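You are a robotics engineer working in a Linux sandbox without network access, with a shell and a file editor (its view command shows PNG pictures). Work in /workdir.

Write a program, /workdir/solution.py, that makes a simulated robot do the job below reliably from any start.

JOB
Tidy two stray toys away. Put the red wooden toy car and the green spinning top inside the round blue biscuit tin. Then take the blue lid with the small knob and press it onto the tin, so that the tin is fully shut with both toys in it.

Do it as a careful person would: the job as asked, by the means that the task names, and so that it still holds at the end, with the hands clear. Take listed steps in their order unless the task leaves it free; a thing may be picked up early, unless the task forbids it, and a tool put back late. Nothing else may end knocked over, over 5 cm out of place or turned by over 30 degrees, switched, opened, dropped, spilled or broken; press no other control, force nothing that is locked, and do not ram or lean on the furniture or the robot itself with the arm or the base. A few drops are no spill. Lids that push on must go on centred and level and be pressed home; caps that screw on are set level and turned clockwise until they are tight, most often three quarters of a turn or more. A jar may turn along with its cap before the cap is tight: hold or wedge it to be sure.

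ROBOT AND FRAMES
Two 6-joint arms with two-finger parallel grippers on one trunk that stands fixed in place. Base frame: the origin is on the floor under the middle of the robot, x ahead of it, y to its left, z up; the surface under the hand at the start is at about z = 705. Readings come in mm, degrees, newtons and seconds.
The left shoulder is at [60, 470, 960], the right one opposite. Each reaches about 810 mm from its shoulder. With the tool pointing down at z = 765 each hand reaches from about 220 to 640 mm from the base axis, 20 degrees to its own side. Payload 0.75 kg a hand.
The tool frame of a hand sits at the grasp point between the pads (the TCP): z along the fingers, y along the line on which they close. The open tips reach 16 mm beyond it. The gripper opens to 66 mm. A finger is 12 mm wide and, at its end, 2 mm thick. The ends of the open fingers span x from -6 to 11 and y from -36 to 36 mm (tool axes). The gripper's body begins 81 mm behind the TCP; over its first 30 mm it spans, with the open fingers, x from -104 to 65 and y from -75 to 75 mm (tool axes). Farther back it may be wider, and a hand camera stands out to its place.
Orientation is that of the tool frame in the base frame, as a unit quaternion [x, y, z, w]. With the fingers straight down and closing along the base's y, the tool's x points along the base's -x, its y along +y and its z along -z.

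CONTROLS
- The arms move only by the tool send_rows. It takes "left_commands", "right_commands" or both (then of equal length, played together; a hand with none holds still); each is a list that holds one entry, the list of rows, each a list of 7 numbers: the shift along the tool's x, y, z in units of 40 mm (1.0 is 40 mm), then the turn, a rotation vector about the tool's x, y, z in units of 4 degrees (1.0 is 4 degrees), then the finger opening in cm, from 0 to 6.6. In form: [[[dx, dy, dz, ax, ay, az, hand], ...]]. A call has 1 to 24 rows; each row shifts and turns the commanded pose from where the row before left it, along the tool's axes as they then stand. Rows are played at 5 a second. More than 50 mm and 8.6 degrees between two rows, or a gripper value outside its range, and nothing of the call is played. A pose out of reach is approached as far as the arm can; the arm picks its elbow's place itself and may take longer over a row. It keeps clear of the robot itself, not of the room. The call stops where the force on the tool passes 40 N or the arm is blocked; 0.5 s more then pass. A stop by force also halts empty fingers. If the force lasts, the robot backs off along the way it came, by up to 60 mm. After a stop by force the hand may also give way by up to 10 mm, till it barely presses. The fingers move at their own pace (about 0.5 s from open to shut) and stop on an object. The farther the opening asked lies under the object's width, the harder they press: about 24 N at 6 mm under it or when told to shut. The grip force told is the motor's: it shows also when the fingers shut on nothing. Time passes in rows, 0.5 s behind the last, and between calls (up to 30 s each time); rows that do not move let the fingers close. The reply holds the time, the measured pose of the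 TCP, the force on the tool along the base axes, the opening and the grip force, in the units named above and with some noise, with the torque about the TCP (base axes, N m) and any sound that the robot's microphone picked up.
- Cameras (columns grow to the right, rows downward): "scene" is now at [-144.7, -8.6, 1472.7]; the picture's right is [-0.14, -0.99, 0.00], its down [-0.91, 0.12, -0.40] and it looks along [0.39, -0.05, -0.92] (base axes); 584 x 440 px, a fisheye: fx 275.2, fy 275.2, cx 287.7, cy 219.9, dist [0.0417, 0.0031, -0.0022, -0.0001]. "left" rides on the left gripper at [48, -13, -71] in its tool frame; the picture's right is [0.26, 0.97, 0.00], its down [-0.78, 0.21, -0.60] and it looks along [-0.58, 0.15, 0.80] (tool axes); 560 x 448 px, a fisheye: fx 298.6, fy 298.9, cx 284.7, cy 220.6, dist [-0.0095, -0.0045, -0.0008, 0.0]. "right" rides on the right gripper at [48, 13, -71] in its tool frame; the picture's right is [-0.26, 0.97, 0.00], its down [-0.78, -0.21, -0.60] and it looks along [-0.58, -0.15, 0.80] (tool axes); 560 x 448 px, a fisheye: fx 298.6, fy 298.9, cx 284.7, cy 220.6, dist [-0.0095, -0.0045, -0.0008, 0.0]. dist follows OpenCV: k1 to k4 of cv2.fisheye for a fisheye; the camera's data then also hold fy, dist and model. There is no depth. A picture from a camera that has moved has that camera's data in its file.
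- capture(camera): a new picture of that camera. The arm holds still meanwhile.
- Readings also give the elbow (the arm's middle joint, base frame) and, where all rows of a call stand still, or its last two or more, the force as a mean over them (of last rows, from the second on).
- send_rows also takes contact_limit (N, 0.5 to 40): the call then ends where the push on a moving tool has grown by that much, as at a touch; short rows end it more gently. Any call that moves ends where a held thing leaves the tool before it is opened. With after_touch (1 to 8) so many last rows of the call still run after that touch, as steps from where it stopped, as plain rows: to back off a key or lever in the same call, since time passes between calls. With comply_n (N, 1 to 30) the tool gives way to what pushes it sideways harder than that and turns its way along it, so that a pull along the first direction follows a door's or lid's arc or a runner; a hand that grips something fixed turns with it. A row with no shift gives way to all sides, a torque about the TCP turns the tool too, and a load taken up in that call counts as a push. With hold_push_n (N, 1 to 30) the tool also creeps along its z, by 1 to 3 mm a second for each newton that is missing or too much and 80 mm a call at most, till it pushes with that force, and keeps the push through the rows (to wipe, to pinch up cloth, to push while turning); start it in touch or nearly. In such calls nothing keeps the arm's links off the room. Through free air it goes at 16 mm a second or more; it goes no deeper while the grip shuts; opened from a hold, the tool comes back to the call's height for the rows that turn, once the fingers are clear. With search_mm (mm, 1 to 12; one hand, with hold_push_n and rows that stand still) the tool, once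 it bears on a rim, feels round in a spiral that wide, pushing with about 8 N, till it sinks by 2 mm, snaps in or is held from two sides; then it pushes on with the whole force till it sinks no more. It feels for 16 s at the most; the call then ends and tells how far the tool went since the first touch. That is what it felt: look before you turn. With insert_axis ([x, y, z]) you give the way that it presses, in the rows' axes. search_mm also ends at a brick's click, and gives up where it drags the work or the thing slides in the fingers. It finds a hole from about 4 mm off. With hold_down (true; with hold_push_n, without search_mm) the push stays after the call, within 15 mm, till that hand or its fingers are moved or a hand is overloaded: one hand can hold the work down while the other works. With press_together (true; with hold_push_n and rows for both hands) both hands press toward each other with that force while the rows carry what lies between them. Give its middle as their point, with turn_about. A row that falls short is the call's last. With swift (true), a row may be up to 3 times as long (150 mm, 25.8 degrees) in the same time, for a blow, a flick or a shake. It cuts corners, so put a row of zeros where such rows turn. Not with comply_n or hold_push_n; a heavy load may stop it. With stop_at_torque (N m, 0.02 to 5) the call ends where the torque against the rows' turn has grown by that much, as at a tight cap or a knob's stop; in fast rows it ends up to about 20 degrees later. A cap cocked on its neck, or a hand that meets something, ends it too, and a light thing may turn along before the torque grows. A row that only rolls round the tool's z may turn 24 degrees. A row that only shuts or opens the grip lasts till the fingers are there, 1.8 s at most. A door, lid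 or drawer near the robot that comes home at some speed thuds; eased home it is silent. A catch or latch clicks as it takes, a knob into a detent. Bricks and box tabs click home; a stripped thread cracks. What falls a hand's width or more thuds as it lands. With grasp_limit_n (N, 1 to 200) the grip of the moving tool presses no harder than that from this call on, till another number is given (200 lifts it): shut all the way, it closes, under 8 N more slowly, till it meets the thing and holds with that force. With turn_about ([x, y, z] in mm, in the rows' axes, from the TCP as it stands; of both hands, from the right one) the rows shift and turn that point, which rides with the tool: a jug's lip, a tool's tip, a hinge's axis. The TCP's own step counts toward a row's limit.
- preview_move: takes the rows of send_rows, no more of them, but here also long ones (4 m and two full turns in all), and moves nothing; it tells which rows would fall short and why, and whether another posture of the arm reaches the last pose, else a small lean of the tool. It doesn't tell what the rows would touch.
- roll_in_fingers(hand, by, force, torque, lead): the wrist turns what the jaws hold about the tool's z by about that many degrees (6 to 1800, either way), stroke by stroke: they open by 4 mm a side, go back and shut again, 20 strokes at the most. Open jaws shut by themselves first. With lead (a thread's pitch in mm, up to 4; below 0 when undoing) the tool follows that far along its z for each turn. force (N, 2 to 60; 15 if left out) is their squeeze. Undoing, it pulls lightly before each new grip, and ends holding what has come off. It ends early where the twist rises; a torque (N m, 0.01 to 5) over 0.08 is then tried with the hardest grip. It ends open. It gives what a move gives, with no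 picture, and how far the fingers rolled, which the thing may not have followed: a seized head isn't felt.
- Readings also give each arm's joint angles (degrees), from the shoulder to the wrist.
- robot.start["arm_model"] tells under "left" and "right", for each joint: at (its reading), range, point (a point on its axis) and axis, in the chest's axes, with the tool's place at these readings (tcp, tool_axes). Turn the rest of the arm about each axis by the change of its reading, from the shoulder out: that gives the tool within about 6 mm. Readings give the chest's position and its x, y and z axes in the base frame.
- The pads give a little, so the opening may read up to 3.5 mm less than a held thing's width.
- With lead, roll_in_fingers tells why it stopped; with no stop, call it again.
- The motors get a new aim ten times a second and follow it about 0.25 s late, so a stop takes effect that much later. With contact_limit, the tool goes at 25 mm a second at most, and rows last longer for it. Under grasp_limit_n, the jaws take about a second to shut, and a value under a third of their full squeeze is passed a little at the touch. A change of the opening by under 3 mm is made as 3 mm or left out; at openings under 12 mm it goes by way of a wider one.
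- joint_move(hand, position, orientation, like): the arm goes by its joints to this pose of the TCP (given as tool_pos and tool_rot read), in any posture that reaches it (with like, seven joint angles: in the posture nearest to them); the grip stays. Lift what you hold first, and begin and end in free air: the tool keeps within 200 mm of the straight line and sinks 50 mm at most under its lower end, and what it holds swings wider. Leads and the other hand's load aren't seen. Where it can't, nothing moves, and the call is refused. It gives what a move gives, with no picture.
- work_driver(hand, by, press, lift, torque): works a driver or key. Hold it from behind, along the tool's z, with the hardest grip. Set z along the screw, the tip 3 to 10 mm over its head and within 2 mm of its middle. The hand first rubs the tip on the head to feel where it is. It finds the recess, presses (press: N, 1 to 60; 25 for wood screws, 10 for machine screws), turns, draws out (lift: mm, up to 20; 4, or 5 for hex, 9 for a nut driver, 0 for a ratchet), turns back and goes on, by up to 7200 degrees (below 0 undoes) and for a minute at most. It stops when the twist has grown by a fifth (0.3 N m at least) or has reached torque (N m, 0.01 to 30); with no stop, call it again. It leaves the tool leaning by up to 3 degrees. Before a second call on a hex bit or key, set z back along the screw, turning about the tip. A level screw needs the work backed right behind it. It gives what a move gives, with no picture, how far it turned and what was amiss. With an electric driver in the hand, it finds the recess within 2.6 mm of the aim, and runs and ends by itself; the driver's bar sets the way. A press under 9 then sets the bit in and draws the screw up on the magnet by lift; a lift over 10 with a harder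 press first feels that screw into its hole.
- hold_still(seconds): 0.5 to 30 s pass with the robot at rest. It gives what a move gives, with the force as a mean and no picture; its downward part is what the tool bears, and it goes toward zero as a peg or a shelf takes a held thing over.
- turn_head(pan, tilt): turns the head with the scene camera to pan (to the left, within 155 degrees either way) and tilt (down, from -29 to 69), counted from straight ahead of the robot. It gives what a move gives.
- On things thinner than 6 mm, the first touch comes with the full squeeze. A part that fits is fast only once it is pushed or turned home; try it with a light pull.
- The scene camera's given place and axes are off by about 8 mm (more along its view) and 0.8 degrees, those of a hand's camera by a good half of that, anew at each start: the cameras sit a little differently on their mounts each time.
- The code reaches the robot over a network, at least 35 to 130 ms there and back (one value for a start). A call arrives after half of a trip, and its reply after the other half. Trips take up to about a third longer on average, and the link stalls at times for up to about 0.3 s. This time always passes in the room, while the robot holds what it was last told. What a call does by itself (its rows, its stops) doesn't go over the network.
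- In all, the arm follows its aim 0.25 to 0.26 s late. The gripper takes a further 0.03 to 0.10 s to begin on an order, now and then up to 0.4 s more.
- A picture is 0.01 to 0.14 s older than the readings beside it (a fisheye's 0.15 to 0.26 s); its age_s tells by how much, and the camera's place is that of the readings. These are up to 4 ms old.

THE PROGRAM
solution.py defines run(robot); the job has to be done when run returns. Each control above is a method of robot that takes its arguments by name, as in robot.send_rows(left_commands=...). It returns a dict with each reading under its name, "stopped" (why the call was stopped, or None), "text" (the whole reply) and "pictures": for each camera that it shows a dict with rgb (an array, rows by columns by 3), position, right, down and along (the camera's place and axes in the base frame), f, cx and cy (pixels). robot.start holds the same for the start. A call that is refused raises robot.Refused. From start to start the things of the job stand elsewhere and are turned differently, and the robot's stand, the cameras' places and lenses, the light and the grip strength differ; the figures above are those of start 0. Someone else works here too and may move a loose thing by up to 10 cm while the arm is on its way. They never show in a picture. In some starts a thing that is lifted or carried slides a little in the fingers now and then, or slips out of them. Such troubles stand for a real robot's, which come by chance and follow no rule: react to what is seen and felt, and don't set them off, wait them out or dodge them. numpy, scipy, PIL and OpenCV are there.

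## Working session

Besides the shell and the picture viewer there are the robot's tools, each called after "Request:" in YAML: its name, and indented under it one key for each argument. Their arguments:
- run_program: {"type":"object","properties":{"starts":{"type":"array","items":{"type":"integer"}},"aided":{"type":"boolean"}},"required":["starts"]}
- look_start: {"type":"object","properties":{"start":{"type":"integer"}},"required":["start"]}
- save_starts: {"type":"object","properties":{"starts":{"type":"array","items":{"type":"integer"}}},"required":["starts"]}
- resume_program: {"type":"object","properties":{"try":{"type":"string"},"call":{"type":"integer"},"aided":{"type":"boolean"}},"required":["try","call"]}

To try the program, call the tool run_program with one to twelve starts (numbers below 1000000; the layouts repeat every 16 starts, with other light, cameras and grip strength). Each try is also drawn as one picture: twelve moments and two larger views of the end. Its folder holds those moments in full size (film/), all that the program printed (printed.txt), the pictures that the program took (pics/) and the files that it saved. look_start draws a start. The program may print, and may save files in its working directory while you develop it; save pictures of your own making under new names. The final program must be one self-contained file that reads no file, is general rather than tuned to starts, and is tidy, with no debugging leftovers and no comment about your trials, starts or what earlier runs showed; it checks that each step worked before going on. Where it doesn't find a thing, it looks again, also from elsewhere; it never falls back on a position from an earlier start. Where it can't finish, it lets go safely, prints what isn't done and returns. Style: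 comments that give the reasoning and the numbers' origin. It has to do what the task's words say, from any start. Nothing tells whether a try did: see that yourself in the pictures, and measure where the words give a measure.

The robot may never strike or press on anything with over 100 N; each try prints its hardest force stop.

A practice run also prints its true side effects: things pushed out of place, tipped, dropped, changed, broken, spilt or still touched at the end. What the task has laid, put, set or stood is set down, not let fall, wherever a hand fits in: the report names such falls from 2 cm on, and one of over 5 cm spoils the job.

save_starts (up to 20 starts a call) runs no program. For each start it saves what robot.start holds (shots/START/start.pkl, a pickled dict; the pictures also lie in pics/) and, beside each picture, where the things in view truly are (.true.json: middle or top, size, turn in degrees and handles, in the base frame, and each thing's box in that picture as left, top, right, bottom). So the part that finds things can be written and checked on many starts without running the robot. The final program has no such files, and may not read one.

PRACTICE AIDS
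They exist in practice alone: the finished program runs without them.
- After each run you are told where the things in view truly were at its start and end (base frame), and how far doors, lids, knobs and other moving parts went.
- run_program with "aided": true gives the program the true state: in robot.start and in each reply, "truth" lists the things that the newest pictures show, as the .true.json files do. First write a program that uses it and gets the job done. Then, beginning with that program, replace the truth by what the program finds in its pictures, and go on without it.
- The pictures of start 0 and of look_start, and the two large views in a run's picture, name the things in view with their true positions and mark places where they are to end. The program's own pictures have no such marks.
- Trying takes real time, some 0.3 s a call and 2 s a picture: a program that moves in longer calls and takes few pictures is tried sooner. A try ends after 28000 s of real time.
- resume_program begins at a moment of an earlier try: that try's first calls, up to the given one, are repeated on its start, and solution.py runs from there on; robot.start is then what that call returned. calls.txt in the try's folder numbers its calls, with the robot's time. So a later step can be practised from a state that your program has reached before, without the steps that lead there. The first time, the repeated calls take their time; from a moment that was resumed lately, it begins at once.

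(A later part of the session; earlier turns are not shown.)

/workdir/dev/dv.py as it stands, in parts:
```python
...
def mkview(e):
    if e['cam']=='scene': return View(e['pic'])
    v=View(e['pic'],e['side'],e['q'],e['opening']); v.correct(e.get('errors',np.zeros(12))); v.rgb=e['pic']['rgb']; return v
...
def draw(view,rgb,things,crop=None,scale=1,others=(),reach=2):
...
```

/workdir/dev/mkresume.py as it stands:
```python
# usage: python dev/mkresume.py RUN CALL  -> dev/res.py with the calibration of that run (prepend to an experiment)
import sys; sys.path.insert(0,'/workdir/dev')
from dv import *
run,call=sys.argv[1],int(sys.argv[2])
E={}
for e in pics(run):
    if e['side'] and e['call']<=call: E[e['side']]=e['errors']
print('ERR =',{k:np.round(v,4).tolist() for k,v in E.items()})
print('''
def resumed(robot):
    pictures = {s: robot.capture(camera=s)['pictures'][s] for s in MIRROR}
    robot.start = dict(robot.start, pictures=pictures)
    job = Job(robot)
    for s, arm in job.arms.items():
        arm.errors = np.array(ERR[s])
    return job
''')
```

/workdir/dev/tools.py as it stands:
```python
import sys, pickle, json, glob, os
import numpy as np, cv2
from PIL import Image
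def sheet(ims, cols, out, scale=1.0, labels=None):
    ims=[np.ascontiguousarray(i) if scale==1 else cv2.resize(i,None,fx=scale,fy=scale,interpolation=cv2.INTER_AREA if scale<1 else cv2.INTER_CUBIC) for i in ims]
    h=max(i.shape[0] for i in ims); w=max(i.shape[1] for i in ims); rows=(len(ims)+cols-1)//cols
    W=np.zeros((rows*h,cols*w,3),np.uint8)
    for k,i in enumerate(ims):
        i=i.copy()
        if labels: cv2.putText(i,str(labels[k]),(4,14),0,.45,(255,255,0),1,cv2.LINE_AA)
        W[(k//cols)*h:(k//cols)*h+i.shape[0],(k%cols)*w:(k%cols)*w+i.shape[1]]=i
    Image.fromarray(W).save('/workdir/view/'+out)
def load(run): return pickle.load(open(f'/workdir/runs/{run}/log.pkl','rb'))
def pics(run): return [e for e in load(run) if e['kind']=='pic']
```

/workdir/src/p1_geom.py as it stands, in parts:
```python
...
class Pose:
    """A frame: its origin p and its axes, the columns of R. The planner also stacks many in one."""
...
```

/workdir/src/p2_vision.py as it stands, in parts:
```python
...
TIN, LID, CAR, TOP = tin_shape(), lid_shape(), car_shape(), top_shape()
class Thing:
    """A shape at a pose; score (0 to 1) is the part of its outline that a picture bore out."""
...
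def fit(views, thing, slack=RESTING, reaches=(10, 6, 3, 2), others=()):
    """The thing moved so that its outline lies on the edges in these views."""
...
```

```bash
cd /workdir
python - <<'EOF'
import sys; sys.path.insert(0,'/workdir/dev')
from tools import *
L=load('011_start0')
for e in L:
    if e['kind']=='call' and e['call'] in (11,):
        r=e['r']; print({k:v for k,v in r.items() if k not in('truth','text')}); print(r['text'])
for run in ('008_start0','009_start0','010_start0'):
    for e in load(run):
        if e['kind']=='call' and 'heard' in e['r']['text']: print(run,e['call'],[l for l in e['r']['text'].split('\n') if 'heard' in l])
EOF
cat runs/009_start0/printed.txt
```

```text
{'stopped': None, 'clock': 314.8, 'left_tool_pos': [220.7, 6.4, 967.0], 'left_tool_rot': [0.545, 0.801, -0.139, 0.207], 'left_contact_force': [-0.8, 0.3, 0.1], 'left_mean force': [-0.58, 1.9, 0.89], 'left_torque': [0.0, 0.04, 0.03], 'left_opening': 66.0, 'left_grip_force': 0.0, 'left_joint angles': [71.5, 10.4, 0.0, 99.5, -2.4, 41.4, 4.5], 'left_elbow': [96.0, 363.3, 1244.0], 'right_tool_pos': [298.4, -133.4, 810.5], 'right_tool_rot': [-0.484, 0.875, -0.012, 0.0], 'right_contact_force': [-1.0, 0.5, 4.5], 'right_mean force': [-0.32, 0.55, 8.06], 'right_torque': [-0.4, -0.08, 0.04], 'right_opening': 18.7, 'right_grip_force': 24.2, 'right_joint angles': [55.3, 26.0, 0.0, 104.1, -1.5, 50.4, -1.6], 'right_elbow': [164.9, -318.0, 1203.1], "right joints allow a turn about the tool's z of": [170.0, -170.0], 'chest position': [0.1, -0.1, 960.0], 'chest axes': [[1.0, 0.0, 0.0], [0.0, 1.0, 0.0], [0.0, 0.0, 1.0]], 'head pan, tilt': [0.1, 55.0], 'heard': 'snap'}
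clock: 314.8
left_tool_pos: [220.7, 6.4, 967.0]
left_tool_rot: [0.545, 0.801, -0.139, 0.207]
left_contact_force: [-0.8, 0.3, 0.1]
left_mean force: [-0.58, 1.9, 0.89]
left_torque: [0.0, 0.04, 0.03]
left_opening: 66.0
left_grip_force: 0.0
left_joint angles: [71.5, 10.4, 0.0, 99.5, -2.4, 41.4, 4.5]
left_elbow: [96.0, 363.3, 1244.0]
right_tool_pos: [298.4, -133.4, 810.5]
right_tool_rot: [-0.484, 0.875, -0.012, 0.0]
right_contact_force: [-1.0, 0.5, 4.5]
right_mean force: [-0.32, 0.55, 8.06]
right_torque: [-0.4, -0.08, 0.04]
right_opening: 18.7
right_grip_force: 24.2
right_joint angles: [55.3, 26.0, 0.0, 104.1, -1.5, 50.4, -1.6]
right_elbow: [164.9, -318.0, 1203.1]
right joints allow a turn about the tool's z of: [170.0, -170.0]
chest position: [0.1, -0.1, 960.0]
chest axes: [[1.0, 0.0, 0.0], [0.0, 1.0, 0.0], [0.0, 0.0, 1.0]]
head pan, tilt: [0.1, 55.0]
heard: snap
[28 t56] survey 18 0.94 [-0.7 -0.1  0.5  1.8 -1.1  1.5 -2.7 -1.  11.3 -0.3 -0.1 -0.2] [-0.2  0.3  0.  -0.8  0.4  0.   1.1  1.6 -0.2 -0.2  0.1 -0.1] [ 299.3 -134.2  705. ] [ 401.4 -349.9  705. ]
[30 t62] tin L [ 299.1 -134.4  706. ] 0.7087378640776699 [239.1 -17.4 949.8]
[33 t69] tin R [ 299.7 -134.6  704.3] 0.9504950495049505
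[36 t74] lid [ 401.4 -349.8  705.6] 1.0
[46 t86] at knob [0.9 1.3 1.6]
[47 t88] opening 18.9 23.3
[59 t105] (3, 0) inhand [-0.1  0.4  1.6] [-1.2 -0.5] at [ 2.6 -1.3 86.9] [-0.5  0.4] left [ 1.3 -0.4 84.4] [-1.8  1.4] (array([ 4., -2., 60.]), [790.0, 824.0], 0, [297.0, -135.0])
[61 t107]     low [ 4.7  2.1 83.9] [-4.9 -9.  16. ] left [ 3.9  1.7 80.5] [2.4 1.6] (array([ 5.,  1., 57.]), [780.0, 827.0], 3, [297.0, -135.0])
[63 t110]     tin moved [-0.3  0.6  0.9]
[74 t120] (0, 3) inhand [-1.  -1.1 -0.3] [2.4 1.3] at [ 0.3  3.7 87.6] [2.3 0.9] left [ 1.   4.1 84. ] [1.2 2. ] (array([ 2.,  4., 61.]), [787.0, 829.0], 2, [297.0, -135.0])
[76 t123]     low [ 1.5  6.3 84.1] [-5.4 -3.6 16.9] left [ 1.8  6.6 81.5] [0.9 3.1] (array([ 3.,  7., 57.]), [779.0, 829.0], 3, [297.0, -135.0])
[78 t125]     tin moved [ 0.5 -0.1 -0.3]
[86 t133] (-3, 0) inhand [ 0.8 -0.3 -0.3] [-1.2  2. ] at [-3.5 -0.2 87.4] [-1.   2.4] left [-3.1  0.5 84.4] [-1.5  3.1] (array([-2.,  1., 61.]), [786.0, 830.0], 2, [297.0, -135.0])
[88 t136]     low [-1.8 -1.5 74.5] [-4.5 -4.9  5.8] left [-1.3  0.6 71.6] [-1.8  1.1] (array([ 0.,  0., 48.]), [776.0, 815.0], 1, [297.0, -135.0])
[90 t138]     tin moved [-0.9 -1.  -0. ]
[98 t146] (0, -3) inhand [0.2 1.7 0.6] [-1.1 -2.6] at [ 0.7 -3.  87. ] [-0.6 -1.9] left [ 1.4 -3.7 83.2] [-0.8 -1.3] (array([ 1., -4., 60.]), [785.0, 830.0], 2, [297.0, -136.0])
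[100 t149]     low [ 1.5 -1.9 80.3] [-6.1 -9.9 12.7] left [ 1.2 -1.5 76.3] [ 2.2 -3. ] (array([ 2., -3., 53.]), [775.0, 826.0], 5, [297.0, -136.0])
[110 t159] (1.5, 0) inhand [-0.8 -0.2 -0.3] [ 2.2 -1. ] at [ 1.5 -0.8 87.9] [ 2.2 -0.8] left [ 1.8 -0.4 85.8] [ 2.1 -0.3] (array([ 3., -1., 61.]), [785.0, 832.0], 3, [297.0, -136.0])
[112 t161]     low [ 3.2  1.8 82.4] [ -8.2 -14.6  14.9] left [ 2.9  1.4 79.6] [3.2 1.8] (array([ 4.,  1., 55.]), [777.0, 828.0], 4, [297.0, -136.0])
[123 t173] (0, 1.5) inhand [-0.6 -0.6 -0.1] [0.  2.1] at [-0.2  0.8 87.6] [0.1 2.4] left [ 0.9  1.1 84.9] [0.  3.5] (array([ 1.,  1., 61.]), [785.0, 830.0], 2, [297.0, -136.0])
[125 t175]     low [-0.7  1.4 76.1] [ -8.6 -12.4   6.8] left [ 0.4  2.1 73.9] [-0.   3.4] (array([ 1.,  1., 49.]), [773.0, 820.0], 3, [297.0, -135.0])
[127 t177]     tin moved [0.4 0.9 0.6]
[135 t186] (-1.5, 0) inhand [ 0.7 -0.1  0.1] [-0.7 -0.2] at [-0.8  0.1 87.5] [-0.4  0. ] left [ 0.2  0.3 84. ] [-0.8  1.3] (array([ 1.,  0., 61.]), [791.0, 825.0], 0, [297.0, -135.0])
[137 t188]     low [-1.9 -1.2 74.2] [-5.2 -7.2  4.7] left [-0.6 -0.1 70.9] [-0.9  0.6] (array([ 0., -1., 47.]), [777.0, 812.0], 0, [297.0, -135.0])
[139 t191]     tin moved [-0.8 -1.3 -0.1]
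[147 t199] (0, -1.5) inhand [ 0.3  0.5 -0.1] [-1.2 -1. ] at [-0.1 -1.7 87.5] [-0.8 -0.6] left [ 1.2 -2.  84.2] [-1.1  0.5] (array([ 1., -2., 61.]), [790.0, 826.0], 1, [297.0, -136.0])
[149 t201]     low [ 1.  -0.4 81.6] [-2.4 -5.4 13.3] left [ 1.   0.3 78.1] [2.1 0.3] (array([ 2., -1., 55.]), [778.0, 826.0], 3, [297.0, -136.0])
[158 t210] (0, 0) inhand [-1.5 -0.1  0.2] [1.4 0.1] at [-0.1 -0.2 86.8] [1.8 0.4] left [ 1.6  0.1 84.6] [2.3 1.2] (array([ 3., -1., 60.]), [784.0, 830.0], 3, [297.0, -136.0])
[160 t213]     low [-0.  -0.1 79.8] [-3.8 -8.8 11.3] left [ 1.2  0.8 77.6] [3.4 1.2] (array([ 2.,  0., 53.]), [772.0, 827.0], 4, [297.0, -136.0])
[162 t214]  push [ 0.1  0.  79.5] [-4.5 -8.6 18.1] (array([ 2.,  0., 52.]), [772.0, 827.0], 4, [297.0, -136.0])
[164 t216]  push [ 0.5  0.4 79.4] [ -6.6 -11.1  25.8] (array([ 3.,  0., 52.]), [772.0, 827.0], 4, [297.0, -136.0])
[166 t218]  push [ 0.7  0.6 79.4] [ -8.  -13.4  32.9] (array([ 3.,  0., 52.]), [772.0, 827.0], 4, [297.0, -135.0])
  [call 167] stopped in row 3 (right hand): the force on the tool passed its limit at 45 N (the readings are from after the stop); the commanded pose is now the measured one []
[168 t219]  push [ 0.6  0.7 79.5] [1.2 0.8 1.4] (array([ 3.,  0., 52.]), [772.0, 827.0], 4, [297.0, -135.0])
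[170 t221]  push [ 0.6  0.9 79.6] [-2.1 -3.3  5.5] (array([ 3.,  0., 52.]), [772.0, 827.0], 4, [297.0, -135.0])
[172 t222]  push [ 0.9  1.2 79.4] [-0.3 -0.8 15. ] (array([ 3.,  0., 52.]), [772.0, 827.0], 4, [297.0, -135.0])
[174 t224]  push [ 1.3  1.6 79.3] [-1.3 -2.5 21.6] (array([ 3.,  0., 52.]), [772.0, 827.0], 4, [297.0, -135.0])
[179 t229] (array([ 0.,  0., 47.]), [777.0, 811.0], 0, [297.0, -135.0]) {'name': 'lid', 'centre': [297.0, -135.0, 794.0], 'size': [202.0, 202.0, 34.0], 'yaw': -56.0, 'tilt': 0, 'foot_top_z': [777.0, 811.0], 'handles': [[297.0, -135.0, 807.0]]}
```

```bash
cd /workdir && cat > /tmp/a.py <<'EOF'
import sys; sys.path.insert(0,'/workdir/dev')
from dv import *
P=pics('010_start0')
print([(e['call'],e['cam']) for e in P])
tin=Thing(TIN,Pose((298.7,-133.3,705)))
ims=[];lab=[]
for e in P:
    if e['call'] in (56,86,111,121,140,141):
        v=mkview(e); t=fit([v],tin); ims.append(draw(v,e['pic']['rgb'],[t])); lab.append(f"{e['call']} {t.score:.2f}")
sheet(ims,3,'a.png',labels=lab)
EOF
python /tmp/a.py
```

```text
[(4, 'scene'), (6, 'right'), (8, 'right'), (10, 'right'), (12, 'right'), (14, 'right'), (16, 'right'), (19, 'left'), (21, 'left'), (23, 'left'), (25, 'left'), (27, 'left'), (28, 'scene'), (31, 'right'), (33, 'right'), (36, 'left'), (39, 'left'), (45, 'left'), (48, 'left'), (56, 'left'), (70, 'right'), (71, 'scene'), (73, 'right'), (76, 'right'), (86, 'right'), (94, 'scene'), (96, 'right'), (99, 'right'), (111, 'right'), (121, 'right'), (123, 'right'), (125, 'right'), (129, 'right'), (136, 'left'), (140, 'right'), (141, 'left'), (147, 'right'), (148, 'left'), (150, 'right'), (151, 'left'), (153, 'right'), (154, 'left'), (156, 'right'), (157, 'left'), (167, 'right'), (168, 'left')]
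```

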